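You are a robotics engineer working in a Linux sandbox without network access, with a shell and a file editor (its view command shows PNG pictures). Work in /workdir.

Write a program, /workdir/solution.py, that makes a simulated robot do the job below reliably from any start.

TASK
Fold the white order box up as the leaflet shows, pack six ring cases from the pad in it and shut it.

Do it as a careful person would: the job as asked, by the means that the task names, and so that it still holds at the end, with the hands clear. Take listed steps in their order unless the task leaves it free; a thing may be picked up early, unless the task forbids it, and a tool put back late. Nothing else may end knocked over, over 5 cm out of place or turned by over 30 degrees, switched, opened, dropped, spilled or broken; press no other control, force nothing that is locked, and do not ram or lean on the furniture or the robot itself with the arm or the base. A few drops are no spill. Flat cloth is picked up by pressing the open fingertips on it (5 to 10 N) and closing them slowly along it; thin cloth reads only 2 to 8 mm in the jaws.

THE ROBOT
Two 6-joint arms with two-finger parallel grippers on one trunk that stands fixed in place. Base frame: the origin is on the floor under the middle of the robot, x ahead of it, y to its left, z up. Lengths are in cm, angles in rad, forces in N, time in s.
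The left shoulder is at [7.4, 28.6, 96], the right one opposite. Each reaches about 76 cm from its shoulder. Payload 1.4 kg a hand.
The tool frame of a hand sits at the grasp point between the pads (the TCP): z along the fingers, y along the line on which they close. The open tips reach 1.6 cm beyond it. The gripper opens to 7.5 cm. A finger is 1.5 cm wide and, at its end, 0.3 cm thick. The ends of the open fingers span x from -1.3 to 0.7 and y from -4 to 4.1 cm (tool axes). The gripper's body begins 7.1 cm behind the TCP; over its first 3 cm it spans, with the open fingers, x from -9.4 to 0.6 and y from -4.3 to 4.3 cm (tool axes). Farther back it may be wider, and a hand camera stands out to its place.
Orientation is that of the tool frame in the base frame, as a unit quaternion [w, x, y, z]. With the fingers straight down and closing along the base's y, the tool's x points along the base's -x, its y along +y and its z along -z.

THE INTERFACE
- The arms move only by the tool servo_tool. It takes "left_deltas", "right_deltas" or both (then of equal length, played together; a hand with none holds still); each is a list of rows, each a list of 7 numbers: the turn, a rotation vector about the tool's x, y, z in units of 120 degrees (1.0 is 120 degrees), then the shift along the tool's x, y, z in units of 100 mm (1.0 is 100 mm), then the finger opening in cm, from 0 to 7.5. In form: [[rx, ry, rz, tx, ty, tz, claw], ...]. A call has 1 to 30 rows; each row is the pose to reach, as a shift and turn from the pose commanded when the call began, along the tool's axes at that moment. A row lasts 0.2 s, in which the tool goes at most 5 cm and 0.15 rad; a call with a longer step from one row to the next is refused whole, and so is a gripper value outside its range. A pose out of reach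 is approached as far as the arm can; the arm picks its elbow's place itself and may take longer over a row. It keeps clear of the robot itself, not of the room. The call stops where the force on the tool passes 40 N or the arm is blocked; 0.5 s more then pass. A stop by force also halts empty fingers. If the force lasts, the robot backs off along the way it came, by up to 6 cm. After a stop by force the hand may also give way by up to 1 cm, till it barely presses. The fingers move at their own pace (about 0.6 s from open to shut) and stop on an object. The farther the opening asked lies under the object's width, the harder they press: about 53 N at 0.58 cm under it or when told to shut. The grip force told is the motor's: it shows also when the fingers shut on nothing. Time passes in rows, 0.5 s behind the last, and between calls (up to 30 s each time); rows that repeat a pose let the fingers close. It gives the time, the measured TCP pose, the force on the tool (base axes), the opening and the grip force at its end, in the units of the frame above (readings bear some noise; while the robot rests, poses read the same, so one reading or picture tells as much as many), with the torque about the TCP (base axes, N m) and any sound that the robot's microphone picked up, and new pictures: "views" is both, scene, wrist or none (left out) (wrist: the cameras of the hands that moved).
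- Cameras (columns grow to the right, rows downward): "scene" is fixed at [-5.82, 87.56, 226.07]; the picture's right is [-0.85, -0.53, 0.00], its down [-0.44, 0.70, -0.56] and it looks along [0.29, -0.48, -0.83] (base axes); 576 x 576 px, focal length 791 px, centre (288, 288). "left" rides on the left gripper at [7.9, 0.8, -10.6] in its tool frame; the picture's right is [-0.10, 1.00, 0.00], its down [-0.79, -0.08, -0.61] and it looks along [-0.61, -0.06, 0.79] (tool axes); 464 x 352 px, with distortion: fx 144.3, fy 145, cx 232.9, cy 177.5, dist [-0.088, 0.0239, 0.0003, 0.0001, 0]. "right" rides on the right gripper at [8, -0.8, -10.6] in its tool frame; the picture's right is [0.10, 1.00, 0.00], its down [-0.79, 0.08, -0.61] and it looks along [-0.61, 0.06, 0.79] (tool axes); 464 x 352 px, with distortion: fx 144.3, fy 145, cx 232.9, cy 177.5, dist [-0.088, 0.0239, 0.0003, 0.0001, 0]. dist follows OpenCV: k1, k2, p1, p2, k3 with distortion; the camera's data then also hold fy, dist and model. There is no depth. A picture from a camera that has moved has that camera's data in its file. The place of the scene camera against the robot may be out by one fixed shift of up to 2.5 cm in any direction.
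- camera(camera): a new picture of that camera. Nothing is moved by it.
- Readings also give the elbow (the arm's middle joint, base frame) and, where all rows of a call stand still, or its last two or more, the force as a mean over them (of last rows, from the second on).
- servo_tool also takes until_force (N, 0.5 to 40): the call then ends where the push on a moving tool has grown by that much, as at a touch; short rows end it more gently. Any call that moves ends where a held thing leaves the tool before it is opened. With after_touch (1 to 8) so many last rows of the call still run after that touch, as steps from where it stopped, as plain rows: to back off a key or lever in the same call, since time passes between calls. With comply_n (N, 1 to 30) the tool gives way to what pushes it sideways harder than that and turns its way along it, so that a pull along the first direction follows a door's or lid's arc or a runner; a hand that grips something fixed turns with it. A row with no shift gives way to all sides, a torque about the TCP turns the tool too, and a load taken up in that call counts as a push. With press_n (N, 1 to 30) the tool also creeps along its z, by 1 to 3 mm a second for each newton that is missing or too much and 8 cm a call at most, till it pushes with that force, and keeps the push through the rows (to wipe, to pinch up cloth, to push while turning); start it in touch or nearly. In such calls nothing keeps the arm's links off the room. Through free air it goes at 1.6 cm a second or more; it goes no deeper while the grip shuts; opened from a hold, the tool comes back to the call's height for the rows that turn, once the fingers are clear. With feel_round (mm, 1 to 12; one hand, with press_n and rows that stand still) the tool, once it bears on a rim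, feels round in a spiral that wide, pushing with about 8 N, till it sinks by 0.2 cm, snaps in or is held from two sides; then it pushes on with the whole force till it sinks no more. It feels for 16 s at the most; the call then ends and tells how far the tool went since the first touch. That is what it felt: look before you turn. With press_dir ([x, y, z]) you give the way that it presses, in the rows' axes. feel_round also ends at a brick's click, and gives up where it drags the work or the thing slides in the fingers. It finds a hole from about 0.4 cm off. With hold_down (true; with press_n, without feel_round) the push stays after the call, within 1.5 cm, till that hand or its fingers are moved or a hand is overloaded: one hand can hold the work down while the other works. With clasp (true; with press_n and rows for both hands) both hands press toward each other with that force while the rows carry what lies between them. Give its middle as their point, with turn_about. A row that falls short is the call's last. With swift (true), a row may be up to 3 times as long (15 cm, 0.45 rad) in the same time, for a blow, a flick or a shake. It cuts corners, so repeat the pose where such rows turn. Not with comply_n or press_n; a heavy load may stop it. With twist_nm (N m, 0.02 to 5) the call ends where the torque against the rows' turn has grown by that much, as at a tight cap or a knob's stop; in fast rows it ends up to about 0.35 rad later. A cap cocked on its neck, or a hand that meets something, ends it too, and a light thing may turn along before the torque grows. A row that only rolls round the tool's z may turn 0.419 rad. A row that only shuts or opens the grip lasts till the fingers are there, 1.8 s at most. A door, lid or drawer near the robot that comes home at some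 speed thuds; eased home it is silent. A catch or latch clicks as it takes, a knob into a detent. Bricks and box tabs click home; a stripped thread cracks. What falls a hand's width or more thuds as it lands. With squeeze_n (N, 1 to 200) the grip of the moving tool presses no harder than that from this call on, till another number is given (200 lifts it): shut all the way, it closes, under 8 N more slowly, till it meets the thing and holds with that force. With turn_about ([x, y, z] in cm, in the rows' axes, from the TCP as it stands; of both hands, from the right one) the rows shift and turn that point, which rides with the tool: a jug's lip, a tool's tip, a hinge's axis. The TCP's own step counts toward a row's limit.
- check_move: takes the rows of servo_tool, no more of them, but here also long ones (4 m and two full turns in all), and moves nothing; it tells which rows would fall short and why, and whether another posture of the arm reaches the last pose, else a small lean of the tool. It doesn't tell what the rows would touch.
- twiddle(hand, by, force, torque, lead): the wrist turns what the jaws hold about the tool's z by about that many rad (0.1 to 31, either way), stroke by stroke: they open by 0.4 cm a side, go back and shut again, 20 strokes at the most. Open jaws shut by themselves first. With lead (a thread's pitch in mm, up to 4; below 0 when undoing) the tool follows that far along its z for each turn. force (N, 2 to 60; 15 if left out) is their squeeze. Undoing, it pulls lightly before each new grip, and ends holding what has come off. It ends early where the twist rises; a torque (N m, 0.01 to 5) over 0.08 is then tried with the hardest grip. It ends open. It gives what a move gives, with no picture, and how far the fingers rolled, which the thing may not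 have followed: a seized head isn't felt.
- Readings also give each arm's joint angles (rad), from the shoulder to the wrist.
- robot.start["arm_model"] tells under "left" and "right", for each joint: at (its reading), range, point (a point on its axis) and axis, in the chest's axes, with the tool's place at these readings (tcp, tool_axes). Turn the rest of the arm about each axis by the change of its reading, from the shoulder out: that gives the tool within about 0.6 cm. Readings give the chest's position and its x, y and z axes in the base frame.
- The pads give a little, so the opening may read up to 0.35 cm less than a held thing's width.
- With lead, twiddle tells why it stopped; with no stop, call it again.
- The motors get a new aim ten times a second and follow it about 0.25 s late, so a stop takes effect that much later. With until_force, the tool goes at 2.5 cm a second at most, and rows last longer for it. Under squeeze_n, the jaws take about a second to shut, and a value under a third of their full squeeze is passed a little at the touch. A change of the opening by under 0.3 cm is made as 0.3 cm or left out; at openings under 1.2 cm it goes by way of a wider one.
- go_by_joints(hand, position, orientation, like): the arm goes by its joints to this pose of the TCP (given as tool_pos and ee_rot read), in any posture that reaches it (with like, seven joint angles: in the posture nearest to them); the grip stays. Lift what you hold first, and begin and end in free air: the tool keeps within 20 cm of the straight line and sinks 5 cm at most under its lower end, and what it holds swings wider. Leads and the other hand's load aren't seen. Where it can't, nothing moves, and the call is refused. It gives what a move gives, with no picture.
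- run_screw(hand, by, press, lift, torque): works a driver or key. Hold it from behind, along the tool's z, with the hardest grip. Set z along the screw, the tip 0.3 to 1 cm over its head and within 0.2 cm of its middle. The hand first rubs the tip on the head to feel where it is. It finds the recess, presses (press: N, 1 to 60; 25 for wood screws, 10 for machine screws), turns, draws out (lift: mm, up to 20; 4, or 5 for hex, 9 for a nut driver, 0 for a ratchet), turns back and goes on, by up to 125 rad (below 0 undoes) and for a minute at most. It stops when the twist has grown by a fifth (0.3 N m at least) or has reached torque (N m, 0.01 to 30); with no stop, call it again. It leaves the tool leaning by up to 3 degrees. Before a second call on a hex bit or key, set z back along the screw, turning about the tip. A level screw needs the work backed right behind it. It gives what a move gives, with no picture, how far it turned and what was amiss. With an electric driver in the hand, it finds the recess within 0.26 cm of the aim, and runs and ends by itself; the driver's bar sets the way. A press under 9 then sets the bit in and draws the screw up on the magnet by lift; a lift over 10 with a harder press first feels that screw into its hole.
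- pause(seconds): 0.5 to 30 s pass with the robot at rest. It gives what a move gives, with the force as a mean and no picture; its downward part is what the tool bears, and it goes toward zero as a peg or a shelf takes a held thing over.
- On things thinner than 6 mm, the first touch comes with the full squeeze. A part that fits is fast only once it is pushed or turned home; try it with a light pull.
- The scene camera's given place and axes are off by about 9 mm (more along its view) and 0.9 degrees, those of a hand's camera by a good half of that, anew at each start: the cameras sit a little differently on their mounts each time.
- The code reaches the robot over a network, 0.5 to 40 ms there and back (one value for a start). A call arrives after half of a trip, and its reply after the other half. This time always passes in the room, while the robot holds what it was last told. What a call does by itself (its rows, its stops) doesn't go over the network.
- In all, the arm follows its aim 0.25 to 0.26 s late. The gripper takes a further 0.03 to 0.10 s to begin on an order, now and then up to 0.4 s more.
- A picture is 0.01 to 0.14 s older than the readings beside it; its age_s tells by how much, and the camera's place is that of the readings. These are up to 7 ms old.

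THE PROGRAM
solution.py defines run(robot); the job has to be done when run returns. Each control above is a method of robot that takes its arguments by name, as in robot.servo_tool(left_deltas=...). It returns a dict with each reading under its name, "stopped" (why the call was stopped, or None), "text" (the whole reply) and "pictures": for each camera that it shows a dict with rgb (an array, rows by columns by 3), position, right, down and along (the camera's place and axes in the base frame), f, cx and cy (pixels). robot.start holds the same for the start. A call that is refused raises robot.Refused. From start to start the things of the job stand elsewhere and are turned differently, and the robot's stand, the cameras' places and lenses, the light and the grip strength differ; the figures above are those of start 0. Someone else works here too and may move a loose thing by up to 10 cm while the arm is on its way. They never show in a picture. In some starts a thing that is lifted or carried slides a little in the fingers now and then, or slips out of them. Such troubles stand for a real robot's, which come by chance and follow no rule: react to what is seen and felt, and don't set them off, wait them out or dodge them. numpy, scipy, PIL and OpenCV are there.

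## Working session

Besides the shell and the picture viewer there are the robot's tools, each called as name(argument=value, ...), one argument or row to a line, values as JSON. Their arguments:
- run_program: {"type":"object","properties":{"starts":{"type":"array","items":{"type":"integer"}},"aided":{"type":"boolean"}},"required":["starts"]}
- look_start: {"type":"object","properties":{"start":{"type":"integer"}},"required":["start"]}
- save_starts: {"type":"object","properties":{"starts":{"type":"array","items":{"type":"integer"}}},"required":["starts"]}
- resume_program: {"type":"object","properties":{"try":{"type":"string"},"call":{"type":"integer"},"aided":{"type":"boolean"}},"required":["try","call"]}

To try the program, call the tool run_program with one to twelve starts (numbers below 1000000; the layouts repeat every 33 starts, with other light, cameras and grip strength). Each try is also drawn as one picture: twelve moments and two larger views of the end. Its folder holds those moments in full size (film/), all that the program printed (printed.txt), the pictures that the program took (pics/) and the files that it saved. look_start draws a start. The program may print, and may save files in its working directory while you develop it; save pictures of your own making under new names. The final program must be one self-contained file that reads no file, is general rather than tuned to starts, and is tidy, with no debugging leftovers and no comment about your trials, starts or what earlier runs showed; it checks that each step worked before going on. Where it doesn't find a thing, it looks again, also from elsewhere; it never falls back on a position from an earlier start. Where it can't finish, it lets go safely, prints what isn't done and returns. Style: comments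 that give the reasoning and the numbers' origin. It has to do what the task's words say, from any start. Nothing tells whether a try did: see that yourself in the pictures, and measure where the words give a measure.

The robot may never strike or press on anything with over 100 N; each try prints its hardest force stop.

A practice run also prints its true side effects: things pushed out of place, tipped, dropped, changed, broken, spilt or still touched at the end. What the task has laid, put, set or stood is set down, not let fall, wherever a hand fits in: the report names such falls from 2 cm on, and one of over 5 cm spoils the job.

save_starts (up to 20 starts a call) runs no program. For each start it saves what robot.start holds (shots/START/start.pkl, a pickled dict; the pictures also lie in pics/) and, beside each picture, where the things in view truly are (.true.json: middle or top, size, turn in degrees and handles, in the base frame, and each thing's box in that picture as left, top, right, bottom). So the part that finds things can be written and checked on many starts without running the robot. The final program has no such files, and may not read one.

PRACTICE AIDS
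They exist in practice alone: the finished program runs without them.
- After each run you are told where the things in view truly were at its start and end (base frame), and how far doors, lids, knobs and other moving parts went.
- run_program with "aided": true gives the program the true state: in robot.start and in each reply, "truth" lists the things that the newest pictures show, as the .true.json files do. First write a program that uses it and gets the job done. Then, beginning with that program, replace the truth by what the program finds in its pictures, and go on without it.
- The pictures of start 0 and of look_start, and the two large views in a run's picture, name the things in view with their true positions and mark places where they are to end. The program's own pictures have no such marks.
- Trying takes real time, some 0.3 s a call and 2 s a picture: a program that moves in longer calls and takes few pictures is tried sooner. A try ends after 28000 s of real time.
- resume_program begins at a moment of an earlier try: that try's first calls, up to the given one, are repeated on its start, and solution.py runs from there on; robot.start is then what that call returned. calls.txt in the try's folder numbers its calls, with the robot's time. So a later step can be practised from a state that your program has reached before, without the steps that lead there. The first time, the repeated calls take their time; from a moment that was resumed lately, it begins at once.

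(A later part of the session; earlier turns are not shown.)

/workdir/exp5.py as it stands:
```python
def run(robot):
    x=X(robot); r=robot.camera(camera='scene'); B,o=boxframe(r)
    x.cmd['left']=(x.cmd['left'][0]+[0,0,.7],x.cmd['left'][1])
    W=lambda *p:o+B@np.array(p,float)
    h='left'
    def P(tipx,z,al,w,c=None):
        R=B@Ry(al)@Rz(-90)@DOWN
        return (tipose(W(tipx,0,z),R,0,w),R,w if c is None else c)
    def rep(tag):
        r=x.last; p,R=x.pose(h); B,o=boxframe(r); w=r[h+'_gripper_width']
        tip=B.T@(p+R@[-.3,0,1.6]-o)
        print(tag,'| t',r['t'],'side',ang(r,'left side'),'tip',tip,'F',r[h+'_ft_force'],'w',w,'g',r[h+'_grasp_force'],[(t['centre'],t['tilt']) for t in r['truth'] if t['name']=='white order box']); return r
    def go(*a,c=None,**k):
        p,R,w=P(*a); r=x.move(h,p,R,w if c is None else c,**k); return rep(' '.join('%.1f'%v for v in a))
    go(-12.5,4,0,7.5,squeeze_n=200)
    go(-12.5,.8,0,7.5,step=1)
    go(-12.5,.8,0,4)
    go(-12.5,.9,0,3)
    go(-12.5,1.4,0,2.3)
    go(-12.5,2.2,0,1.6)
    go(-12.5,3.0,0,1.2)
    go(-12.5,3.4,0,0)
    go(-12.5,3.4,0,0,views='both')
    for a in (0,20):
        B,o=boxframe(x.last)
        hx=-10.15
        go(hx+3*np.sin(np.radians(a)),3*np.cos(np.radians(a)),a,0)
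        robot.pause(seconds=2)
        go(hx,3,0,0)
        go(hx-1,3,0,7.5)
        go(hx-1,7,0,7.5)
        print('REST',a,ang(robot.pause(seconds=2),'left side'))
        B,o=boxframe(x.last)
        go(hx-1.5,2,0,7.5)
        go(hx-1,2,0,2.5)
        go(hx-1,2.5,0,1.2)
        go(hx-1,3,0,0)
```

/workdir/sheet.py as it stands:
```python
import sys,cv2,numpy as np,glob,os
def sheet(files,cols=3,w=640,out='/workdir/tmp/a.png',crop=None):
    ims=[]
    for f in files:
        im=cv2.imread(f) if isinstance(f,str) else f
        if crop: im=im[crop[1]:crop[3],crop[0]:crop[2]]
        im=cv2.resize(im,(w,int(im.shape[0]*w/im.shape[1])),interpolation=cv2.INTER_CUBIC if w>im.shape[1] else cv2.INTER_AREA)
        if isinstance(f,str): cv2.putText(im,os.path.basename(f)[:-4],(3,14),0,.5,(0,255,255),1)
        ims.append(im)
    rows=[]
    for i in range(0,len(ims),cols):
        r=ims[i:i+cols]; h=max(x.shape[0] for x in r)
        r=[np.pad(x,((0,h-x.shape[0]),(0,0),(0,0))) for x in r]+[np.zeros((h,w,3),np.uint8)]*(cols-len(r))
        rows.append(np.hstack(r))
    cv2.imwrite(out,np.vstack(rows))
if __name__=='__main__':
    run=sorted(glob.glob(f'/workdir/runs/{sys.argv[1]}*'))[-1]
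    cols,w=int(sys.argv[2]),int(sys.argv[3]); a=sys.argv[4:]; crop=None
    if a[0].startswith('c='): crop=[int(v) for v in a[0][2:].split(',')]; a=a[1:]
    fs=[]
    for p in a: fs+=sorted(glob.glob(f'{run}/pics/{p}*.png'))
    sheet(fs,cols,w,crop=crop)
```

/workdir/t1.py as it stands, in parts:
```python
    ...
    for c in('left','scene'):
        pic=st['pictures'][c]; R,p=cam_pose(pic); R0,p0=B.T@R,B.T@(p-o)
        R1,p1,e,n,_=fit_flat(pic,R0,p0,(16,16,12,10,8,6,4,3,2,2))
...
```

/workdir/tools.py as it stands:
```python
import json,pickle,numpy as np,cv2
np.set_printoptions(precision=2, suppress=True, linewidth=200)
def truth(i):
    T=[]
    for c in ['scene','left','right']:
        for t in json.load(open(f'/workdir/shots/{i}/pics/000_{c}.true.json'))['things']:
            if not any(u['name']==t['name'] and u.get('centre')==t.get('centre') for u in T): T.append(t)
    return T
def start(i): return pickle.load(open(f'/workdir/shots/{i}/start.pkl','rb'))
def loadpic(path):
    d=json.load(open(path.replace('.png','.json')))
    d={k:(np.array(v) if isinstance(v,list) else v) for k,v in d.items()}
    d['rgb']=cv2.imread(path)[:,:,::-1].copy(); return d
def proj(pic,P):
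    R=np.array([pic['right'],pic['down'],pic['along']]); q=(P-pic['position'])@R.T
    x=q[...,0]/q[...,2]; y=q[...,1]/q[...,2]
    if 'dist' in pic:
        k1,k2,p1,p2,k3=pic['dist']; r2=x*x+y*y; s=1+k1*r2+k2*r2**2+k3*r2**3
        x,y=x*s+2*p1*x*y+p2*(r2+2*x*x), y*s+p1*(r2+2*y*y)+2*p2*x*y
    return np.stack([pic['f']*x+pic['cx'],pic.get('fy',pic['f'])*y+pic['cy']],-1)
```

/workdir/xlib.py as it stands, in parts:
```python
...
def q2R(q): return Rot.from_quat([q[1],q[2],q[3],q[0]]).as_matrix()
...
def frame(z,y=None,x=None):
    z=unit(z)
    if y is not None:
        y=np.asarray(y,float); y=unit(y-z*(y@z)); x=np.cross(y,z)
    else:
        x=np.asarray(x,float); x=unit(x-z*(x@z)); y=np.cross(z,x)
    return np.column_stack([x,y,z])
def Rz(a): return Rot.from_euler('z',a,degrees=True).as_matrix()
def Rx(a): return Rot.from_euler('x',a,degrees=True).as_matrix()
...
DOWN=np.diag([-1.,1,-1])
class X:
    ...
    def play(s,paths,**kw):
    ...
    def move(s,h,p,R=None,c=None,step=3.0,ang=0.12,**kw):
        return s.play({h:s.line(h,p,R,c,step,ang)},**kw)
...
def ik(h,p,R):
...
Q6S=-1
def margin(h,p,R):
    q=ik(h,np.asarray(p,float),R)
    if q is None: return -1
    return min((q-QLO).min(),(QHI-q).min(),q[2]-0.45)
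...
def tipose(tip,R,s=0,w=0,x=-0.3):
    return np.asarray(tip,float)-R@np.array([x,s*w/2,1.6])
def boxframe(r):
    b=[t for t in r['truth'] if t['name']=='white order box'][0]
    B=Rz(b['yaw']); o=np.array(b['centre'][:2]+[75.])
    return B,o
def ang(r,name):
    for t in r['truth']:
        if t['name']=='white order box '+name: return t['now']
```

```bash
cd /workdir && head -12 runs/016_start11/printed.txt | cut -c1-170
```

```text
-12.5 4.0 0.0 7.5 | t 35.7 side 22.6 tip [-12.24  -0.44   3.46] F [-2.2, 1.5, -0.3] w 7.49 g 0.0 [([46.1, 11.3, 75.1], 0)]
-12.5 0.8 0.0 7.5 | t 37.0 side 22.6 tip [-12.15  -0.69   0.67] F [-0.4, 0.4, 1.3] w 7.49 g 0.0 [([46.1, 11.3, 75.1], 0)]
-12.5 0.8 0.0 4.0 | t 37.9 side 23.2 tip [-12.89  -0.73   0.6 ] F [-1.6, 0.6, 1.5] w 4.03 g 3.2 [([46.7, 11.6, 75.1], 0)]
-12.5 0.9 0.0 3.0 | t 39.2 side 29.2 tip [-13.11  -0.65   1.11] F [-1.3, -0.1, 1.4] w 3.02 g 0.4 [([47.2, 11.5, 75.2], 0)]
-12.5 1.4 0.0 2.3 | t 39.9 side 34.8 tip [-13.03  -0.57   1.51] F [0.7, -3.7, 1.9] w 2.45 g 5.7 [([47.2, 11.5, 75.1], 0)]
-12.5 2.2 0.0 1.6 | t 40.6 side 45.9 tip [-12.9   -0.6    2.24] F [2.0, -2.1, 1.8] w 1.62 g 9.8 [([47.3, 11.5, 75.1], 0)]
STOP stopped in row 1 (left hand): the held thing left the tool; the commanded pose is now the measured one []
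-12.5 3.0 0.0 1.2 | t 41.8 side 51.3 tip [-12.84  -0.51   3.21] F [-0.6, 0.1, 1.6] w 1.22 g 3.7 [([47.5, 11.5, 75.4], 1)]
-12.5 3.4 0.0 0.0 | t 42.5 side 75.3 tip [-11.51  -0.46   3.74] F [-0.9, 0.9, 0.5] w 0.5 g 13.3 [([46.0, 11.4, 75.2], 0)]
-12.5 3.4 0.0 0.0 | t 43.2 side 75.4 tip [-11.5   -0.46   3.74] F [-0.2, 1.0, 0.6] w 0.5 g 13.2 [([46.0, 11.4, 75.2], 0)]
-10.2 3.0 0.0 0.0 | t 44.0 side 79.6 tip [-11.03  -0.47   3.67] F [-2.4, 1.7, 1.3] w 0.43 g 10.2 [([47.0, 11.8, 75.2], 0)]
-10.2 3.0 0.0 0.0 | t 47.2 side 79.6 tip [-11.    -0.49   3.67] F [-2.3, 0.0, 3.3] w 0.43 g 9.8 [([47.0, 11.8, 75.1], 0)]
```

```bash
cd /workdir
cat > t3.py <<'EOF'
from tools import *
from sheet import sheet
import sys
ims=[]
for i in map(int,sys.argv[1:]):
    s=start(i); pic=s['pictures']['scene']; pic={k:(np.array(v) if isinstance(v,list) else v) for k,v in pic.items()}
    S=3.0; xs=np.arange(95,0,-1/S); ys=np.arange(80,-55,-1/S)
    Y,Xg=np.meshgrid(ys,xs); P=np.stack([Xg,Y,np.full_like(Y,75)],-1)
    uv=proj(pic,P).astype(np.float32); im=cv2.remap(pic['rgb'][:,:,::-1],uv[...,0],uv[...,1],cv2.INTER_LINEAR)
    px=lambda x,y:(int((80-y)*S),int((95-x)*S))
    for y,c in((30,(0,0,255)),(-30,(255,0,0))):
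        for r in(50,): cv2.circle(im,px(6,y),int(r*S),c,1)
        cv2.circle(im,px(6,y),3,c,-1)
    cv2.putText(im,str(i),(5,20),0,.7,(0,255,255),2); ims.append(im)
sheet(ims,4,405)
EOF
python3 t3.py 0 1 2 3 4 5 6 7 8 9 10 11 12 13 14 15
```

```text
(no output)
```

View /workdir/tmp/a.png

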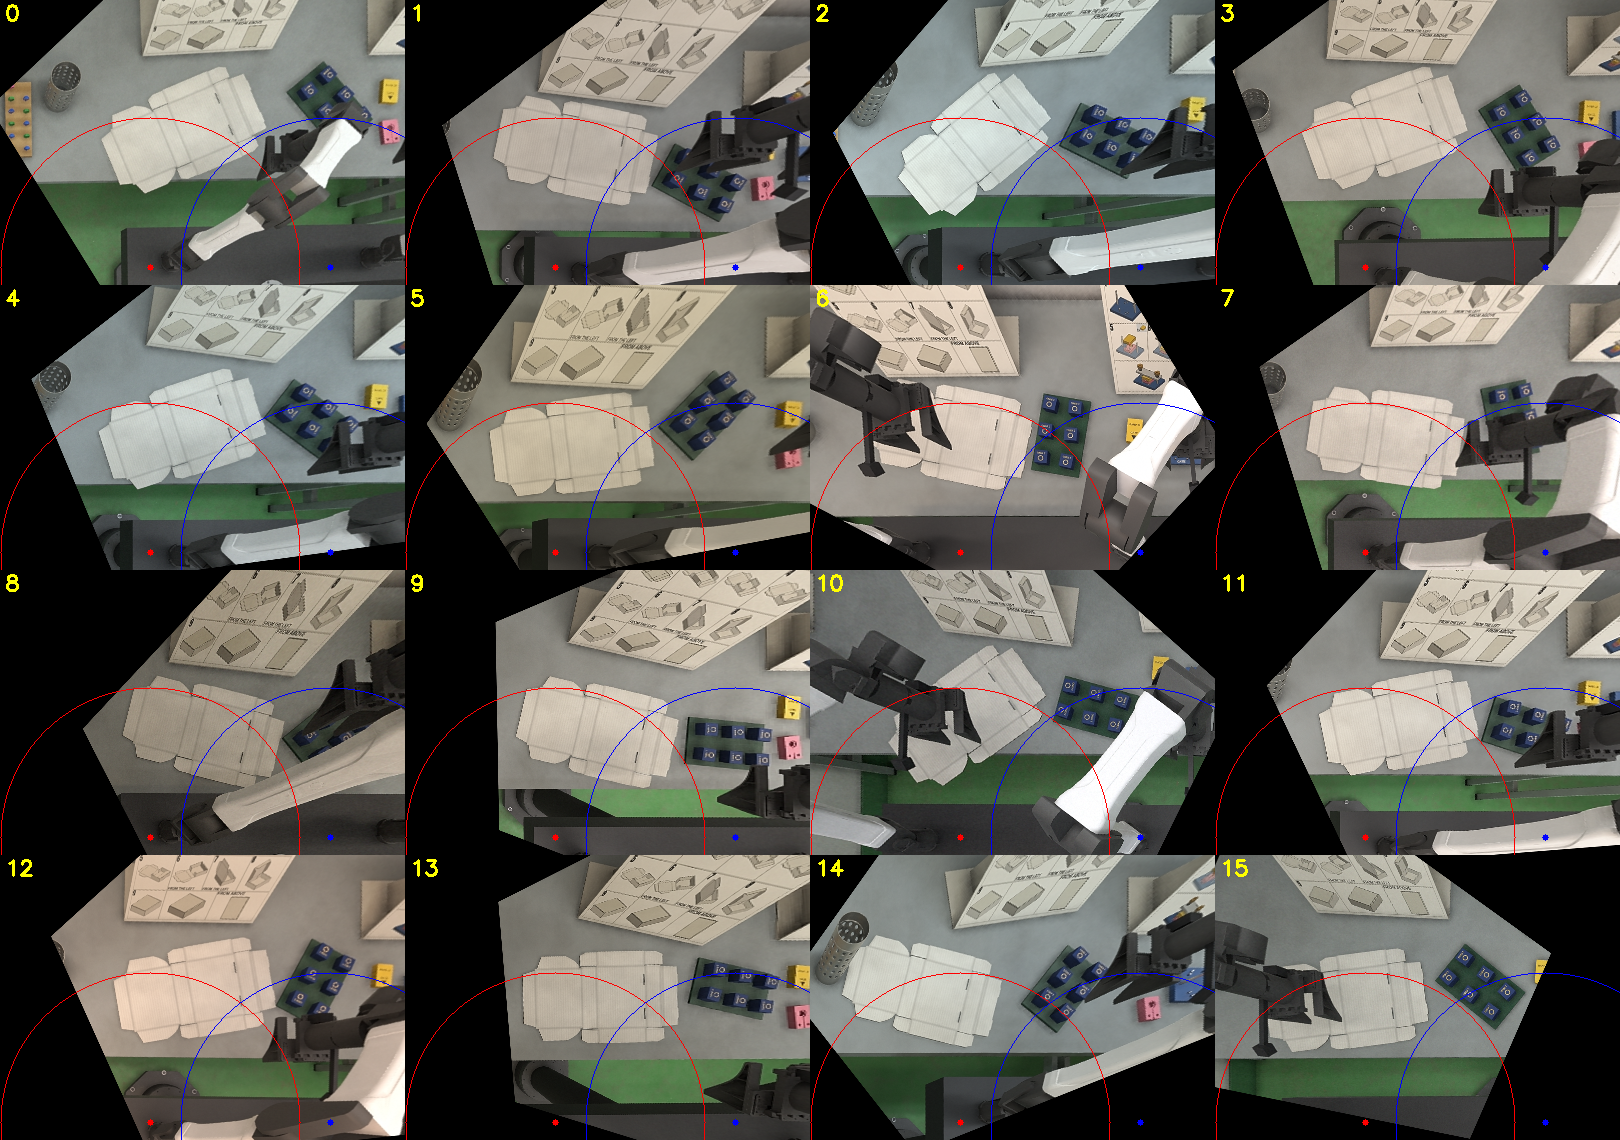

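```bash
cd /workdir && python3 - <<'EOF'
s=open('exp5.py').read()
s=s[:s.index('    go(-12.5,4,0,7.5')]
s=s.replace("def P(tipx,z,al,w,c=None):","def P(tipx,z,al,w,c=None,sd=0):").replace("R,0,w),R","R,sd,w),R").replace("def go(*a,c=None,**k):","def go(*a,c=None,sd=0,**k):").replace("P(*a);","P(*a,sd=sd);").replace("x.cmd['left']=(x.cmd['left'][0]+[0,0,.7],x.cmd['left'][1])","x.claw['left']=0")
s+='''    hx=-10.15
    go(hx,2.8,0,0)
    robot.pause(seconds=30); print(ang(robot.pause(seconds=30),'left side'))
    go(hx,2.8,0,7.5)
    print('REST',ang(robot.pause(seconds=2),'left side'))
    B,o=boxframe(x.last)
    go(hx,2.8,0,2);go(hx,2.8,0,0)
    B,o=boxframe(x.last)
    go(hx+3.3,2,0,7.5)
    B,o=boxframe(x.last)
    d=4.4
    go(hx+d,1,0,7.5,sd=1)
    go(hx+d,-3,0,7.5,sd=1,step=.7)
    for a,w in((4,6.5),(10,5.5),(18,4.7),(22,4),(22,3),(22,2),(22,1.5),(22,1.2)):
        go(hx+d,-3,a,w,sd=1)
    robot.pause(seconds=3); robot.camera(camera='left')
    go(hx+d,-3,22,5,sd=1)
    go(hx+d,0,10,7.5,sd=1)
    go(hx+d-1,7,0,7.5,sd=1)
    print('REST',ang(robot.pause(seconds=2),'left side'))
'''
open('exp6.py','w').write(s)
EOF
cat xlib.py exp6.py > solution.py
```

```text
(no output)
```

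resume_program(
  try="runs/016_start11",
  call=56,
  aided=true,
)

```text
start 11: the program ran to its end; ended at 158 s after 25 calls; force stops 0; side effects: none; picture: runs/017_start11/film.png
truly, at the start (base frame, cm): white order box middle [46.7, 11.7, 75.1], turned 11.0 degrees; ring case middle [47.0, -24.7, 76.9], turned -17.0 degrees; white order box inside top [46.6, 11.8, 75.3], turned 11.0 degrees; ring case middle [44.4, -32.8, 76.9], turned -22.0 degrees; ring case middle [49.6, -16.6, 76.9], turned -14.0 degrees; ring case middle [42.0, -14.2, 76.9], turned -21.0 degrees; ring case middle [36.8, -30.4, 76.9], turned -15.0 degrees; ring case middle [39.4, -22.3, 76.9], turned -13.0 degrees; white order box left front ear middle [36.4, -1.3, 75.1], turned to -0.0 degrees (shut 90.0, open 0.0); white order box left side middle [34.3, 9.2, 75.1], turned to 0.0 degrees (shut 90.0, open 0.0); white order box left back ear middle [32.2, 19.6, 75.1], turned to 0.0 degrees (shut 90.0, open 0.0); white order box front wall middle [48.7, 1.3, 75.1], turned to -0.0 degrees (shut 90.0, open 0.0); white order box wall top middle [49.3, -1.5, 75.1], turned to 0.0 degrees (shut 90.0, open 0.0); white order box inner wall middle [49.8, -4.2, 75.1], turned to 0.0 degrees (shut 90.0, open 0.0); pad middle [43.2, -23.5, 75.3], turned -18.0 degrees; white order box back wall middle [44.6, 22.1, 75.1], turned to -0.0 degrees (shut 90.0, open 0.0)
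truly, at the end (base frame, cm): white order box middle [50.3, 12.4, 75.1], turned 14.0 degrees; ring case middle [47.0, -24.7, 76.9], turned -17.0 degrees; white order box inside top [50.3, 12.5, 75.3], turned 14.0 degrees; ring case middle [44.4, -32.8, 76.9], turned -22.0 degrees; ring case middle [49.6, -16.6, 76.9], turned -14.0 degrees; ring case middle [42.0, -14.2, 76.9], turned -21.0 degrees; ring case middle [36.8, -30.4, 76.9], turned -15.0 degrees; ring case middle [39.4, -22.3, 76.9], turned -13.0 degrees; white order box left side middle [39.5, 9.7, 77.4], turned to 66.9 degrees (shut 90.0, open 0.0); white order box left back ear middle [37.0, 20.0, 77.4], turned to 0.1 degrees (shut 90.0, open 0.0); white order box left front ear middle [42.1, -0.7, 77.4], turned to -0.0 degrees (shut 90.0, open 0.0); white order box back wall middle [47.8, 22.7, 75.2], turned to 0.0 degrees (shut 90.0, open 0.0); white order box front wall middle [52.8, 2.0, 75.2], turned to 0.1 degrees (shut 90.0, open 0.0); white order box wall top middle [53.5, -0.7, 75.2], turned to -0.0 degrees (shut 90.0, open 0.0); white order box inner wall middle [54.2, -3.3, 75.2], turned to -0.0 degrees (shut 90.0, open 0.0); white order box left lid wing middle [34.0, 30.0, 75.2], turned to 0.2 degrees (shut 90.0, open 0.0)
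truly, parts that move: white order box left front ear turns from 90 (shut) to 0 (open) degrees: -0 at the start, -0 to -0 on the way, -0 at the end; white order box left side turns from 90 (shut) to 0 (open) degrees: 0 at the start, 0 to 116.5 on the way, 66.9 at the end; white order box left back ear turns from 90 (shut) to 0 (open) degrees: 0 at the start, 0 to 0.1 on the way, 0.1 at the end; white order box front wall turns from 90 (shut) to 0 (open) degrees: -0 at the start, -0 to 0.4 on the way, 0.1 at the end; white order box wall top turns from 90 (shut) to 0 (open) degrees: 0 at the start, 0 to 0 on the way, -0 at the end; white order box inner wall turns from 90 (shut) to 0 (open) degrees: 0 at the start, 0 to 0 on the way, -0 at the end; white order box back wall turns from 90 (shut) to 0 (open) degrees: -0 at the start, -0.6 to 0.5 on the way, 0 at the end; white order box left lid wing turns from 90 (shut) to 0 (open) degrees: 0.1 at the start, 0.1 to 0.2 on the way, 0.2 at the end
-10.2 2.8 0.0 0.0 | t 70.2 side 88.7 tip [-10.25   0.1    2.82] F [-4.7, 1.1, -0.3] w 0.22 g 54.9 [([48.3, 11.8, 75.3], 1)]
88.5
-10.2 2.8 0.0 7.5 | t 132.4 side 57.4 tip [-10.98   0.12   3.02] F [0.4, 0.0, -0.5] w 7.45 g 0.0 [([49.0, 12.0, 75.2], 0)]
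REST 57.4
-10.2 2.8 0.0 2.0 | t 136.1 side 66.8 tip [-11.23   0.15   3.28] F [-2.9, 0.0, 0.7] w 2.02 g 0.8 [([49.3, 12.0, 75.1], 0)]
-10.2 2.8 0.0 0.0 | t 137.1 side 89.9 tip [-10.18   0.03   3.58] F [-0.3, -0.2, 2.5] w 0.22 g 55.4 [([49.1, 11.8, 75.2], 0)]
-6.9 2.0 0.0 7.5 | t 138.5 side 66.6 tip [-8.46 -0.13  2.59] F [-3.2, -0.1, 0.4] w 7.45 g 0.6 [([49.5, 12.1, 75.2], 0)]
-5.8 1.0 0.0 7.5 | t 139.3 side 57.4 tip [-9.67 -0.01  1.  ] F [4.7, -1.8, -1.2] w 7.45 g 0.0 [([49.6, 12.1, 75.2], 0)]
-5.8 -3.0 0.0 7.5 | t 141.0 side 57.3 tip [-9.42 -0.11  0.16] F [-3.2, -0.9, 13.1] w 7.42 g 0.0 [([49.6, 12.1, 75.1], 0)]
-5.8 -3.0 4.0 6.5 | t 142.2 side 66.8 tip [-9.18 -0.15  0.39] F [-5.4, 0.6, 11.6] w 6.52 g 0.0 [([49.6, 12.1, 75.1], 0)]
-5.8 -3.0 10.0 5.5 | t 143.5 side 83.6 tip [-8.79 -0.14  0.68] F [-4.4, -0.4, 9.9] w 5.47 g 0.1 [([49.6, 12.1, 75.1], 0)]
-5.8 -3.0 18.0 4.7 | t 144.4 side 96.8 tip [-8.57 -0.17  0.97] F [-3.3, 0.5, 8.9] w 4.68 g 0.0 [([49.6, 12.1, 75.1], 0)]
-5.8 -3.0 22.0 4.0 | t 145.6 side 105.7 tip [-8.44 -0.17  1.05] F [-3.0, 0.2, 9.0] w 4.0 g 0.0 [([49.6, 12.1, 75.1], 0)]
-5.8 -3.0 22.0 3.0 | t 146.3 side 110.6 tip [-8.55 -0.12  0.87] F [-3.1, 0.2, 9.0] w 2.99 g 0.1 [([49.7, 12.1, 75.1], 0)]
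-5.8 -3.0 22.0 2.0 | t 147.1 side 112.8 tip [-9.1  -0.17  0.69] F [-6.9, 0.9, 8.1] w 1.98 g 0.2 [([50.1, 12.2, 75.1], 0)]
-5.8 -3.0 22.0 1.5 | t 147.8 side 116.4 tip [-9.19 -0.2   0.61] F [-4.7, -0.4, 7.8] w 1.51 g 2.6 [([50.1, 12.2, 75.1], 0)]
-5.8 -3.0 22.0 1.2 | t 148.5 side 116.5 tip [-9.34 -0.23  0.56] F [-4.1, -0.2, 9.0] w 1.26 g 1.7 [([50.2, 12.3, 75.1], 0)]
-5.8 -3.0 22.0 5.0 | t 153.0 side 69.0 tip [-10.93  -0.38   1.41] F [3.5, -3.0, 8.9] w 4.9 g 0.0 [([50.2, 12.3, 75.1], 0)]
-5.8 0.0 10.0 7.5 | t 153.9 side 66.9 tip [-11.43  -0.17   1.32] F [1.5, -3.0, 2.7] w 7.49 g 0.0 [([50.3, 12.4, 75.1], 0)]
-6.8 7.0 0.0 7.5 | t 155.0 side 66.9 tip [-11.17  -0.6    6.98] F [0.3, 0.2, 0.6] w 7.49 g 0.2 [([50.3, 12.4, 75.1], 0)]
REST 66.9
```

```bash
cd /workdir && tail -3 runs/016_start11/calls.txt | cut -c1-150; head -12 runs/017_start11/printed.txt | cut -c1-170
```

```text
54 68.0 s servo_tool
55 68.8 s servo_tool
56 69.5 s servo_tool
-10.2 2.8 0.0 0.0 | t 70.2 side 88.7 tip [-10.25   0.1    2.82] F [-4.7, 1.1, -0.3] w 0.22 g 54.9 [([48.3, 11.8, 75.3], 1)]
88.5
-10.2 2.8 0.0 7.5 | t 132.4 side 57.4 tip [-10.98   0.12   3.02] F [0.4, 0.0, -0.5] w 7.45 g 0.0 [([49.0, 12.0, 75.2], 0)]
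REST 57.4
-10.2 2.8 0.0 2.0 | t 136.1 side 66.8 tip [-11.23   0.15   3.28] F [-2.9, 0.0, 0.7] w 2.02 g 0.8 [([49.3, 12.0, 75.1], 0)]
-10.2 2.8 0.0 0.0 | t 137.1 side 89.9 tip [-10.18   0.03   3.58] F [-0.3, -0.2, 2.5] w 0.22 g 55.4 [([49.1, 11.8, 75.2], 0)]
-6.9 2.0 0.0 7.5 | t 138.5 side 66.6 tip [-8.46 -0.13  2.59] F [-3.2, -0.1, 0.4] w 7.45 g 0.6 [([49.5, 12.1, 75.2], 0)]
-5.8 1.0 0.0 7.5 | t 139.3 side 57.4 tip [-9.67 -0.01  1.  ] F [4.7, -1.8, -1.2] w 7.45 g 0.0 [([49.6, 12.1, 75.2], 0)]
-5.8 -3.0 0.0 7.5 | t 141.0 side 57.3 tip [-9.42 -0.11  0.16] F [-3.2, -0.9, 13.1] w 7.42 g 0.0 [([49.6, 12.1, 75.1], 0)]
-5.8 -3.0 4.0 6.5 | t 142.2 side 66.8 tip [-9.18 -0.15  0.39] F [-5.4, 0.6, 11.6] w 6.52 g 0.0 [([49.6, 12.1, 75.1], 0)]
-5.8 -3.0 10.0 5.5 | t 143.5 side 83.6 tip [-8.79 -0.14  0.68] F [-4.4, -0.4, 9.9] w 5.47 g 0.1 [([49.6, 12.1, 75.1], 0)]
-5.8 -3.0 18.0 4.7 | t 144.4 side 96.8 tip [-8.57 -0.17  0.97] F [-3.3, 0.5, 8.9] w 4.68 g 0.0 [([49.6, 12.1, 75.1], 0)]
```

```bash
cd /workdir
python3 - <<'EOF'
from tools import *
s=start(11); import json
print(json.dumps(s['arm_model']))
print([k for k in s.keys()])
EOF
```

```text
{"left": {"at": [0.83654, 0.43092, 0.0, 1.36991, 1.33675, 1.57341, 0.83392], "range": [[-2.58309, 3.01942], [-1.53589, 2.05949], [0.0, 0.0], [0.03491, 3.05433], [-1.53589, 1.53589], [0.03491, 3.10669], [-2.05949, 2.05949]], "point": [[6.0, 30.0, -4.09], [7.34, 28.51, 0.0], [7.34, 28.51, 0.0], [14.73, 20.33, 23.99], [31.63, 1.61, 24.24], [34.3, -1.35, 16.86], [31.67, 1.58, 13.31]], "axis": [[0.0, 0.0, -1.0], [0.7423, 0.6701, 0.0], [0.0, 0.0, 0.0], [0.7423, 0.6701, 0.0], [0.7423, 0.6701, 0.0], [0.6701, -0.7423, 0.0039], [-0.0046, 0.0012, 1.0]], "slides": [false, false, false, false, false, false, false], "tcp": [27.33, 1.58, 0.19], "tool_axes":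 [[-1.0, 0.0026, -0.0046], [0.0026, 1.0, -0.0012], [0.0046, -0.0012, -1.0]]}, "right": {"at": [0.11781, 0.03037, 0.0, 1.59628, 1.5139, 1.56626, 0.11764], "range": [[-2.58309, 3.01942], [-1.53589, 2.05949], [0.0, 0.0], [0.03491, 3.05433], [-1.53589, 1.53589], [0.03491, 3.10669], [-2.05949, 2.05949]], "point": [[6.0, -30.0, -4.09], [7.99, -29.76, 0.0], [7.99, -29.76, 0.0], [8.78, -29.67, 26.39], [33.41, -26.75, 31.01], [37.34, -26.29, 23.61], [33.42, -26.74, 20.08]], "axis": [[0.0, 0.0, 1.0], [-0.1176, 0.9931, 0.0], [0.0, 0.0, 0.0], [-0.1176, 0.9931, 0.0], [-0.1176, 0.9931, 0.0], [-0.9931, -0.1176, -0.001], [0.0004, 0.0045, -1.0]], "slides": [false, false, false, false, false, false, false], "tcp": [29.02, -26.68, 6.98], "tool_axes": [[-1.0, -0.0002, -0.0004], [-0.0002, 1.0, 0.0045], [0.0004, 0.0045, -1.0]]}}
['stopped', 'text', 't', 'left_tool_pos', 'left_ee_rot', 'left_ft_force', 'left_ft_torque', 'left_gripper_width', 'left_grasp_force', 'left_joint angles', 'left_elbow', 'right_tool_pos', 'right_ee_rot', 'right_ft_force', 'right_ft_torque', 'right_gripper_width', 'right_grasp_force', 'right_joint angles', 'right_elbow', 'chest position', 'chest axes', 'pictures', 'arm_model']
```

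```bash
cd /workdir && cat >> xlib.py <<'EOF'
def fk(h,q,jac=False):
    sg=1 if h=='right' else -1
    az=sg*q[0]; er=np.array([np.cos(az),np.sin(az),0]); et=np.array([-er[1],er[0],0]); ez=np.array([0,0,1.])
    dv=lambda a:er*np.sin(a)+ez*np.cos(a)
    P1=np.array([6,-30*sg,96.]); P2=P1+2*er; P3=P2+26.4*dv(q[1]); P4=P3+25.23*dv(q[1]+q[2]-.2402)
    d=dv(q[1]+q[2]+q[3]); W=P4+7.4*d; x0=np.cross(et,d); lat=(q[4]-np.pi/2)*sg*Q6S
    z=d*np.cos(lat)+et*np.sin(lat); y0=np.cross(z,x0); x=x0*np.cos(sg*q[5])+y0*np.sin(sg*q[5])
    R=np.column_stack([x,np.cross(z,x),z]); p=W+4.4*x+16.64*z
    if not jac: return p,R
    ax=[sg*ez,et,et,et,-x0*sg*Q6S,sg*z]; pt=[P1,P2,P3,P4,W,W]
    return p,R,np.array([np.r_[np.cross(a,p-o),a] for a,o in zip(ax,pt)]).T
def joints(r,h): return np.delete(np.array(r[h+'_joint angles']),2)
EOF
cat > t4.py <<'EOF'
exec(open('xlib.py').read())
from tools import start
for i in (0,6,11):
    s=start(i)
    for h in('left','right'):
        q=joints(s,h); p,R,J=fk(h,q,True)
        Jn=np.array([np.r_[(fk(h,q+1e-5*e)[0]-p),Rot.from_matrix(fk(h,q+1e-5*e)[1]@R.T).as_rotvec()]/1e-5 for e in np.eye(6)]).T
        print(p-s[h+'_tool_pos'],np.degrees(Rot.from_matrix(R@q2R(s[h+'_ee_rot']).T).as_rotvec()),abs(J-Jn).max(),ik(h,p,R)-q)
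EOF
python3 t4.py
cat > exp7.py <<'EOF'
def run(robot):
    x=X(robot); B,o=boxframe(robot.start); h='left'; L=[]
    def go(p,R,**k):
        r=x.move(h,p,R,0,**k); r=robot.pause(seconds=.6)
        L.append((ik(h,*x.cmd[h]),joints(r,h),r[h+'_ft_force'],r[h+'_ft_torque'],x.cmd[h][0],r[h+'_tool_pos']))
    for c,R in (((42,25),Rz(0)@DOWN),((45,10),Rz(-80)@DOWN),((38,22),Rx(-25)@Rz(30)@DOWN)):
        t=lambda dx,dy,z:tipose([c[0]+dx,c[1]+dy,75+z],R)
        go(t(0,0,8),R); go(t(0,0,2),R)
        for d in((0,0,-1),(0,0,-2),(0,0,-3),(0,0,-4),(1,0,-4),(2,0,-4),(0,0,-4),(-2,0,-4),(0,0,-4),(0,2,-4),(0,-2,-4),(0,0,-4),(0,0,-2),(0,0,2),(2,0,2),(0,2,2),(-2,0,2),(0,-2,2),(0,0,5)):
            go(t(*d),R,step=.7)
    pickle.dump(L,open('id.pkl','wb'))
EOF
cat xlib.py exp7.py > solution.py
```

```text
[ 0.03 -0.07  0.06] [-0.19 -0.08  0.  ] 0.00013246640581598967 [ 0.  0.  0. -0.  0. -0.]
[ 0.02 -0.05 -0.04] [-0.06  0.04  0.  ] 0.00012338458783012207 [-0. -0.  0. -0.  0. -0.]
[-0.04 -0.   -0.  ] [-0.09  0.09  0.06] 0.00012016627166122618 [-0. -0.  0. -0.  0. -0.]
[0.05 0.   0.02] [-0.04 -0.12 -0.  ] 0.000131241022771178 [ 0.  0. -0. -0.  0.  0.]
[ 0.01  0.   -0.01] [0.05 0.11 0.11] 0.00014208592910947004 [ 0. -0.  0. -0.  0.  0.]
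[ 0.01  0.04 -0.01] [-0.06 -0.06  0.11] 0.00012022225777386097 [ 0. -0.  0. -0.  0.  0.]
```

run_program(
  starts=[11],
  aided=true,
)

```text
start 11: the program ran to its end; ended at 153 s after 126 calls; force stops 0; side effects: none; picture: runs/018_start11/film.png
truly, at the start (base frame, cm): white order box middle [46.7, 11.7, 75.1], turned 11.0 degrees; ring case middle [47.0, -24.7, 76.9], turned -17.0 degrees; white order box inside top [46.6, 11.8, 75.3], turned 11.0 degrees; ring case middle [44.4, -32.8, 76.9], turned -22.0 degrees; ring case middle [49.6, -16.6, 76.9], turned -14.0 degrees; ring case middle [42.0, -14.2, 76.9], turned -21.0 degrees; ring case middle [36.8, -30.4, 76.9], turned -15.0 degrees; ring case middle [39.4, -22.3, 76.9], turned -13.0 degrees; white order box left front ear middle [36.4, -1.3, 75.1], turned to -0.0 degrees (shut 90.0, open 0.0); white order box left side middle [34.3, 9.2, 75.1], turned to 0.0 degrees (shut 90.0, open 0.0); white order box left back ear middle [32.2, 19.6, 75.1], turned to 0.0 degrees (shut 90.0, open 0.0); white order box front wall middle [48.7, 1.3, 75.1], turned to -0.0 degrees (shut 90.0, open 0.0); white order box wall top middle [49.3, -1.5, 75.1], turned to 0.0 degrees (shut 90.0, open 0.0); white order box inner wall middle [49.8, -4.2, 75.1], turned to 0.0 degrees (shut 90.0, open 0.0); pad middle [43.2, -23.5, 75.3], turned -18.0 degrees; white order box back wall middle [44.6, 22.1, 75.1], turned to -0.0 degrees (shut 90.0, open 0.0)
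truly, at the end (base frame, cm): white order box middle [47.1, 10.3, 75.2], turned 12.0 degrees; ring case middle [47.0, -25.0, 76.9], turned -17.0 degrees; white order box inside top [47.0, 10.5, 75.3], turned 12.0 degrees; ring case middle [44.4, -33.1, 76.9], turned -22.0 degrees; ring case middle [49.6, -16.9, 76.9], turned -14.0 degrees; ring case middle [42.0, -14.4, 76.9], turned -21.0 degrees; ring case middle [36.8, -30.6, 76.9], turned -15.0 degrees; ring case middle [39.4, -22.5, 76.9], turned -13.0 degrees; white order box left back ear middle [32.6, 18.1, 75.2], turned to 0.2 degrees (shut 90.0, open 0.0); white order box back wall middle [44.9, 20.7, 75.2], turned to -0.0 degrees (shut 90.0, open 0.0); white order box left lid wing middle [31.4, 28.5, 75.2], turned to 0.6 degrees (shut 90.0, open 0.0); white order box lid middle [42.8, 30.6, 75.1], turned to 0.0 degrees (shut 90.0, open 0.0); white order box left side middle [34.7, 7.7, 75.2], turned to 0.2 degrees (shut 90.0, open 0.0); white order box lid flap middle [40.9, 40.0, 75.2], turned to 0.0 degrees (shut 90.0, open 0.0); white order box right back ear middle [57.2, 23.2, 75.2], turned to 0.3 degrees (shut 90.0, open 0.0); white order box right lid wing middle [54.1, 33.3, 75.2], turned to 0.1 degrees (shut 90.0, open 0.0)
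truly, parts that move: white order box left front ear turns from 90 (shut) to 0 (open) degrees: -0 at the start, -0 to -0 on the way, 0 at the end; white order box left side turns from 90 (shut) to 0 (open) degrees: 0 at the start, 0 to 0.2 on the way, 0.2 at the end; white order box left back ear turns from 90 (shut) to 0 (open) degrees: 0 at the start, 0 to 0.2 on the way, 0.2 at the end; white order box front wall turns from 90 (shut) to 0 (open) degrees: -0 at the start, -0 to -0 on the way, 0 at the end; white order box wall top turns from 90 (shut) to 0 (open) degrees: 0 at the start, 0 to 0 on the way, 0 at the end; white order box inner wall turns from 90 (shut) to 0 (open) degrees: 0 at the start, 0 to 0 on the way, 0 at the end; white order box back wall turns from 90 (shut) to 0 (open) degrees: -0 at the start, -0.2 to 0.1 on the way, -0 at the end; white order box lid turns from 90 (shut) to 0 (open) degrees: -0 at the start, -0.1 to 0.2 on the way, 0 at the end
```

```bash
cd /workdir && cat > t4.py <<'EOF'
exec(open('xlib.py').read())
L=pickle.load(open('runs/018_start11/id.pkl','rb'))
D=[];T=[]
for i,(qc,q,F,M,pc,pm) in enumerate(L):
    p,R,J=fk('left',q,True); tau=J.T@np.r_[F,100*np.array(M)]/100
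    D.append(q-qc);T.append(tau)
    if i<21 or i>=42 and i<50: print(np.degrees(q-qc).round(1),tau.round(2),np.array(F),(pm-pc).round(2))
D=np.array(D);T=np.array(T)
for j in range(6):
    A=np.c_[D[:,j],np.ones(len(D))]; s=np.linalg.lstsq(A,T[:,j],rcond=None)[0]; print(j,s,np.std(T[:,j]-A@s))
EOF
python3 t4.py
```

```text
[-0.1 -0.6  0.6  0.   0.2  0.2] [ 0.44  0.41  0.97  0.64 -0.18  0.06] [-2.9 -0.9 -0.3] [-0.28  0.18  0.16]
[-0.1 -0.5 -0.1  0.4  0.3 -0. ] [ 0.47 -0.28 -0.15  0.02 -0.18  0.06] [-0.1 -1.3  0.8] [0.11 0.17 0.38]
[-0.1 -1.7 -0.2  1.6  0.3 -0. ] [-0.1  -1.68 -0.52  0.48  0.01  0.03] [-0.9  0.3  5.5] [0.07 0.13 1.18]
[-0.1 -2.9 -0.5  3.1  0.3  0.1] [ 0.21 -3.3  -0.83  1.08 -0.12  0.03] [-2.6 -0.3 11.1] [0.05 0.13 2.12]
[-0.1 -4.2 -0.6  4.6  0.3 -0. ] [ 0.18 -4.69 -1.26  1.45 -0.11 -0.02] [-3.3  0.  15.6] [0.06 0.14 3.05]
[-0.2 -5.1 -1.6  7.   0.2 -0. ] [-0.02 -6.37 -2.27  1.47 -0.04 -0.02] [-2.5  0.4 20. ] [0.07 0.19 4.  ]
[-0.1 -4.8 -1.4  8.6  0.2  0.2] [-0.04 -6.02 -1.71  1.78 -0.08  0.01] [-3.7  0.5 19.3] [-0.82  0.18  4.02]
[-0.1 -4.5 -1.2 10.1  0.1  0.2] [ 0.08 -5.97 -1.68  1.91 -0.11  0.03] [-3.3  0.1 19.1] [-1.73  0.24  4.01]
[-0.2 -4.8 -2.   7.5  0.1 -0.1] [-0.14 -7.01 -3.26  1.01  0.02 -0.03] [ 0.1  0.4 20.7] [0.09 0.11 3.98]
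[-0.5 -5.3 -2.6  4.5  0.1 -0.4] [-0.21 -8.08 -4.39  0.5  -0.02 -0.01] [ 1.4  0.4 23.4] [1.92 0.08 3.99]
[-0.1 -5.2 -1.3  6.7  0.1 -0.1] [-0.3  -6.19 -1.87  1.75  0.08 -0.09] [-3.4  1.4 20.2] [0.06 0.09 3.97]
[ 0.9 -4.9 -1.9  6.9 -2.8  1.1] [ 0.64 -6.33 -2.65  1.15 -0.51  0.1 ] [-1.2 -1.6 19.3] [ 0.09 -1.48  4.01]
[-1.2 -5.3 -1.1  7.1  3.2 -1. ] [-1.24 -6.33 -2.15  1.56  0.66 -0.21] [-2.3  3.8 20. ] [0.05 1.78 4.  ]
[ 0.2 -4.8 -2.1  7.5  1.1  0.5] [-0.23 -6.33 -2.43  1.35  0.08 -0.02] [-1.7  0.8 19.6] [0.11 0.14 4.02]
[ 0.1 -2.5 -1.3  4.   0.9  0.4] [ 0.26 -3.94 -2.35  0.11 -0.08  0.06] [ 1.6 -1.  10.7] [0.1  0.17 2.12]
[ 0.1  0.2  0.7 -0.6  0.5  0.3] [ 0.12  0.14  0.05 -0.05 -0.02  0.04] [ 0.  -0.4 -0.5] [-0.34  0.14 -0.38]
[ 0.1 -0.4  0.6 -0.3  0.5  0.2] [ 0.3   0.2   0.68  0.51 -0.14  0.06] [-2.2 -0.6  0.4] [-0.1   0.07  0.05]
[ 0.1  0.7 -0.3  0.1  0.5  0.3] [ 0.22  0.01 -0.16 -0.14 -0.07  0.04] [ 0.5 -0.7 -0.3] [-0.05  0.05 -0.22]
[-0.2  0.6 -0.3  0.4  0.4  0. ] [-0.35 -0.29 -0.55 -0.31  0.2  -0.06] [1.5 0.9 0.2] [-0.03  0.25 -0.15]
[-0.3 -0.5  0.4 -0.2  0.4 -0.1] [ 0.27 -0.1   0.32  0.34 -0.14  0.02] [-1.4 -0.5  0.9] [0.01 0.27 0.14]
[ 0.1  0.4  0.5 -0.3  0.4  0.3] [-0.1   0.31  0.39  0.16  0.08  0.02] [-0.8  0.3 -0.6] [-0.28  0.1  -0.45]
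[-0.1  0.7 -0.4  0.5  0.2 -0.7] [ 0.26 -0.28 -0.51 -0.24 -0.2   0.07] [ 1.3 -1.1  0.5] [-0.1   0.16 -0.21]
[-0.1  0.  -1.   0.8  0.2 -0.3] [-0.12 -0.15 -0.1   0.01  0.05 -0.01] [0.1 0.4 0.5] [0.28 0.14 0.25]
[-0.1 -1.7 -0.8  2.4 -0.2 -0.1] [-0.39 -1.7  -0.77  0.23 -0.22  0.02] [0.  1.3 5.7] [0.25 0.04 1.25]
[-0.7 -2.8 -0.8  3.9 -1.4 -0.1] [-1.04 -3.43 -0.95  0.85 -0.56 -0.  ] [-2.1  3.7 12.5] [0.23 0.02 2.16]
[-1.3 -4.  -0.8  5.4 -2.7 -0.1] [-1.72 -4.44 -1.15  1.2  -0.62  0.01] [-2.9  6.  16.5] [0.21 0.06 3.07]
[-1.5 -5.  -1.1  7.  -4.1  0.1] [-2.3  -5.76 -1.75  1.3  -0.83  0.  ] [-2.9  7.8 20.6] [ 0.3  -0.19  4.  ]
[-1.7 -4.3 -0.9  8.8 -4.7 -0. ] [-1.94 -5.32 -0.88  1.87 -0.96  0.02] [-4.6  7.  20.4] [-0.61 -0.19  3.99]
[-1.8 -4.  -0.6 10.4 -4.7 -0.1] [-1.92 -5.37 -0.83  2.04 -0.95 -0.01] [-4.5  7.  20.5] [-1.52 -0.18  4.01]
0 [71.94  0.04] 0.2951657883927312
1 [72.34 -0.22] 0.6838898492315398
2 [70.14 -0.16] 0.46323905707733853
3 [9.91 0.02] 0.358577822349243
4 [10.31 -0.04] 0.1376873274966402
5 [8.1 0. ] 0.05806241201916457
```

```bash
cd /workdir
cat >> xlib.py <<'EOF'
KQ=np.array([75,75,75,10,10,10.])
def loaded(h,p,R,F,at):
    """command that leaves the tool at (p,R) while it pushes with F at the point 'at'"""
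    q=ik(h,p,R)
    if q is None: raise ValueError('reach %s'%p)
    if not np.any(F): return p,R
    _,_,J=fk(h,q,True); F=np.asarray(F,float)
    return fk(h,q+J.T@np.r_[F,np.cross(at-p,F)]/100/KQ)
def densify(start,way):
    out=[]; p0,R0=start
    for p,R,c in way:
        rv=Rot.from_matrix(R0.T@R).as_rotvec()
        n=int(max(1,np.ceil(np.linalg.norm(p-p0)/4.5),np.ceil(np.linalg.norm(rv)/.145)))
        out+=[(p0+(p-p0)*k/n,R0@Rot.from_rotvec(rv*k/n).as_matrix(),c) for k in range(1,n+1)]; p0,R0=p,R
    return out
def run_way(x,h,way,**k): return x.play({h:densify(x.cmd[h],way)},**k)
class Crease:
    def __init__(s,x,h,B,o,at,u,L,sd=None,z0=0.3):
        s.x,s.h,s.L,s.at,s.ub,s.z0=x,h,L,np.array([*at,0.]),np.array([*u,0.]),z0; s.place(B,o)
        if sd is None:
            best=-9
            for sd in(1,-1):
                s.sd=sd; m=min(margin(h,*s.pose(-2,.3,a,7)[:2]) for a in(0,20))
                if m>best: best,b=m,sd
            sd=b
        s.sd=sd
    def place(s,B,o): s.o=o+B@s.at; s.u=B@s.ub; s.B,s.ob=B,o
    def pose(s,u,z,al,w,ref=1,F=0,on=None,c=None):
        """ref: 1 inner tip, 0 middle, -1 outer tip; al>0 leans the hand inward"""
        a=np.radians(al); ez=np.array([0,0,1.]); cdir=s.u*np.cos(a)+ez*np.sin(a); zt=s.u*np.sin(a)-ez*np.cos(a)
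        R=frame(zt,y=s.sd*cdir); mid=s.o+s.u*u+ez*z+cdir*ref*w/2
        p=mid-R@[-.3,0,1.6]; on=ref if on is None else on
        if F: p,R=loaded(s.h,p,R,-F*ez,mid-cdir*on*(w/2+.15))
        return p,R,w if c is None else c
    def now(s):
        r=s.x.last; p,R=s.x.pose(s.h); w=r[s.h+'_gripper_width']; cdir=s.sd*R[:,1]
        t=p+R@[-.3,0,1.6]-cdir*w/2-s.o
        return t@s.u,t[2],np.degrees(np.arcsin(cdir[2])),w
    def go(s,way,tag='',name=None,**k):
        r=run_way(s.x,s.h,way,**k)
        if 'truth' in r:
            old=s.B,s.ob
            try: s.place(*boxframe(r))
            except IndexError: pass
            print(tag,'t',r['t'],'u %.2f z %.2f al %.1f w %.2f'%s.now(),'Fz',r[s.h+'_ft_force'][2],'g',r[s.h+'_grasp_force'],'ang',ang(r,s.name),'moved',(s.ob-old[1])[:2].round(1))
            s.place(*old)
        return r
EOF
cat > exp8.py <<'EOF'
def run(robot):
    x=X(robot); B,o=boxframe(robot.start); h='left'
    C=Crease(x,h,B,o,(-10.15,0),(-1,0),4.93); C.name='left side'; P=C.pose
    C.go([P(-1.8,8,0,7.5)],'above',views='scene')
    F=24; th=0
    for it in range(5):
        C.place(*boxframe(x.last)); th=np.radians(ang(x.last,C.name))
        d=min(4.6,6.7-4.93*np.cos(th)); w0=d+4.93*np.cos(th)
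        a0=-2.3 if it<2 else 0
        C.go([P(-d,1.5,a0,7.5)]*2+[P(-d,.8,a0,7.5),P(-d,.3,a0,7.5)]+[P(-d,.3,a0,7.5,F=f,on=0.3 if it<2 else 1) for f in(5,10,15,20,F,F)],'down')
        C.go([P(-d,.3,a0,w0,F=F,on=0.6 if it<2 else 1,c=0)]*5,'close',squeeze_n=12)
        w0=x.last[h+'_gripper_width']
        if it<2:
            way=[P(-d,.3+.3*np.sin(np.radians(a)),a,w0-a/60,F=F,c=0) for a in(6,14,22,25,25,25,25,25)]
        else:
            way=[P(-d,.3+.3*np.sin(np.radians(a)),a,w0-a/15,F=F,c=0) for a in(3,6,10,14,18,22,25,25,25,25,25)]
        C.go(way,'pivot')
        u,z,al,w=C.now()
        C.go([P(u,.4,25,w,F=F,c=0)]*5,'hold')
        u,z,al,w=C.now()
        C.go([P(u,.4,25,v,F=F) for v in np.linspace(w,7.5,4)]+[P(u,.4,12,7.5,F=10),P(u,1.5,0,7.5)],'open')
EOF
cat xlib.py exp8.py > solution.py
```

```text
(no output)
```

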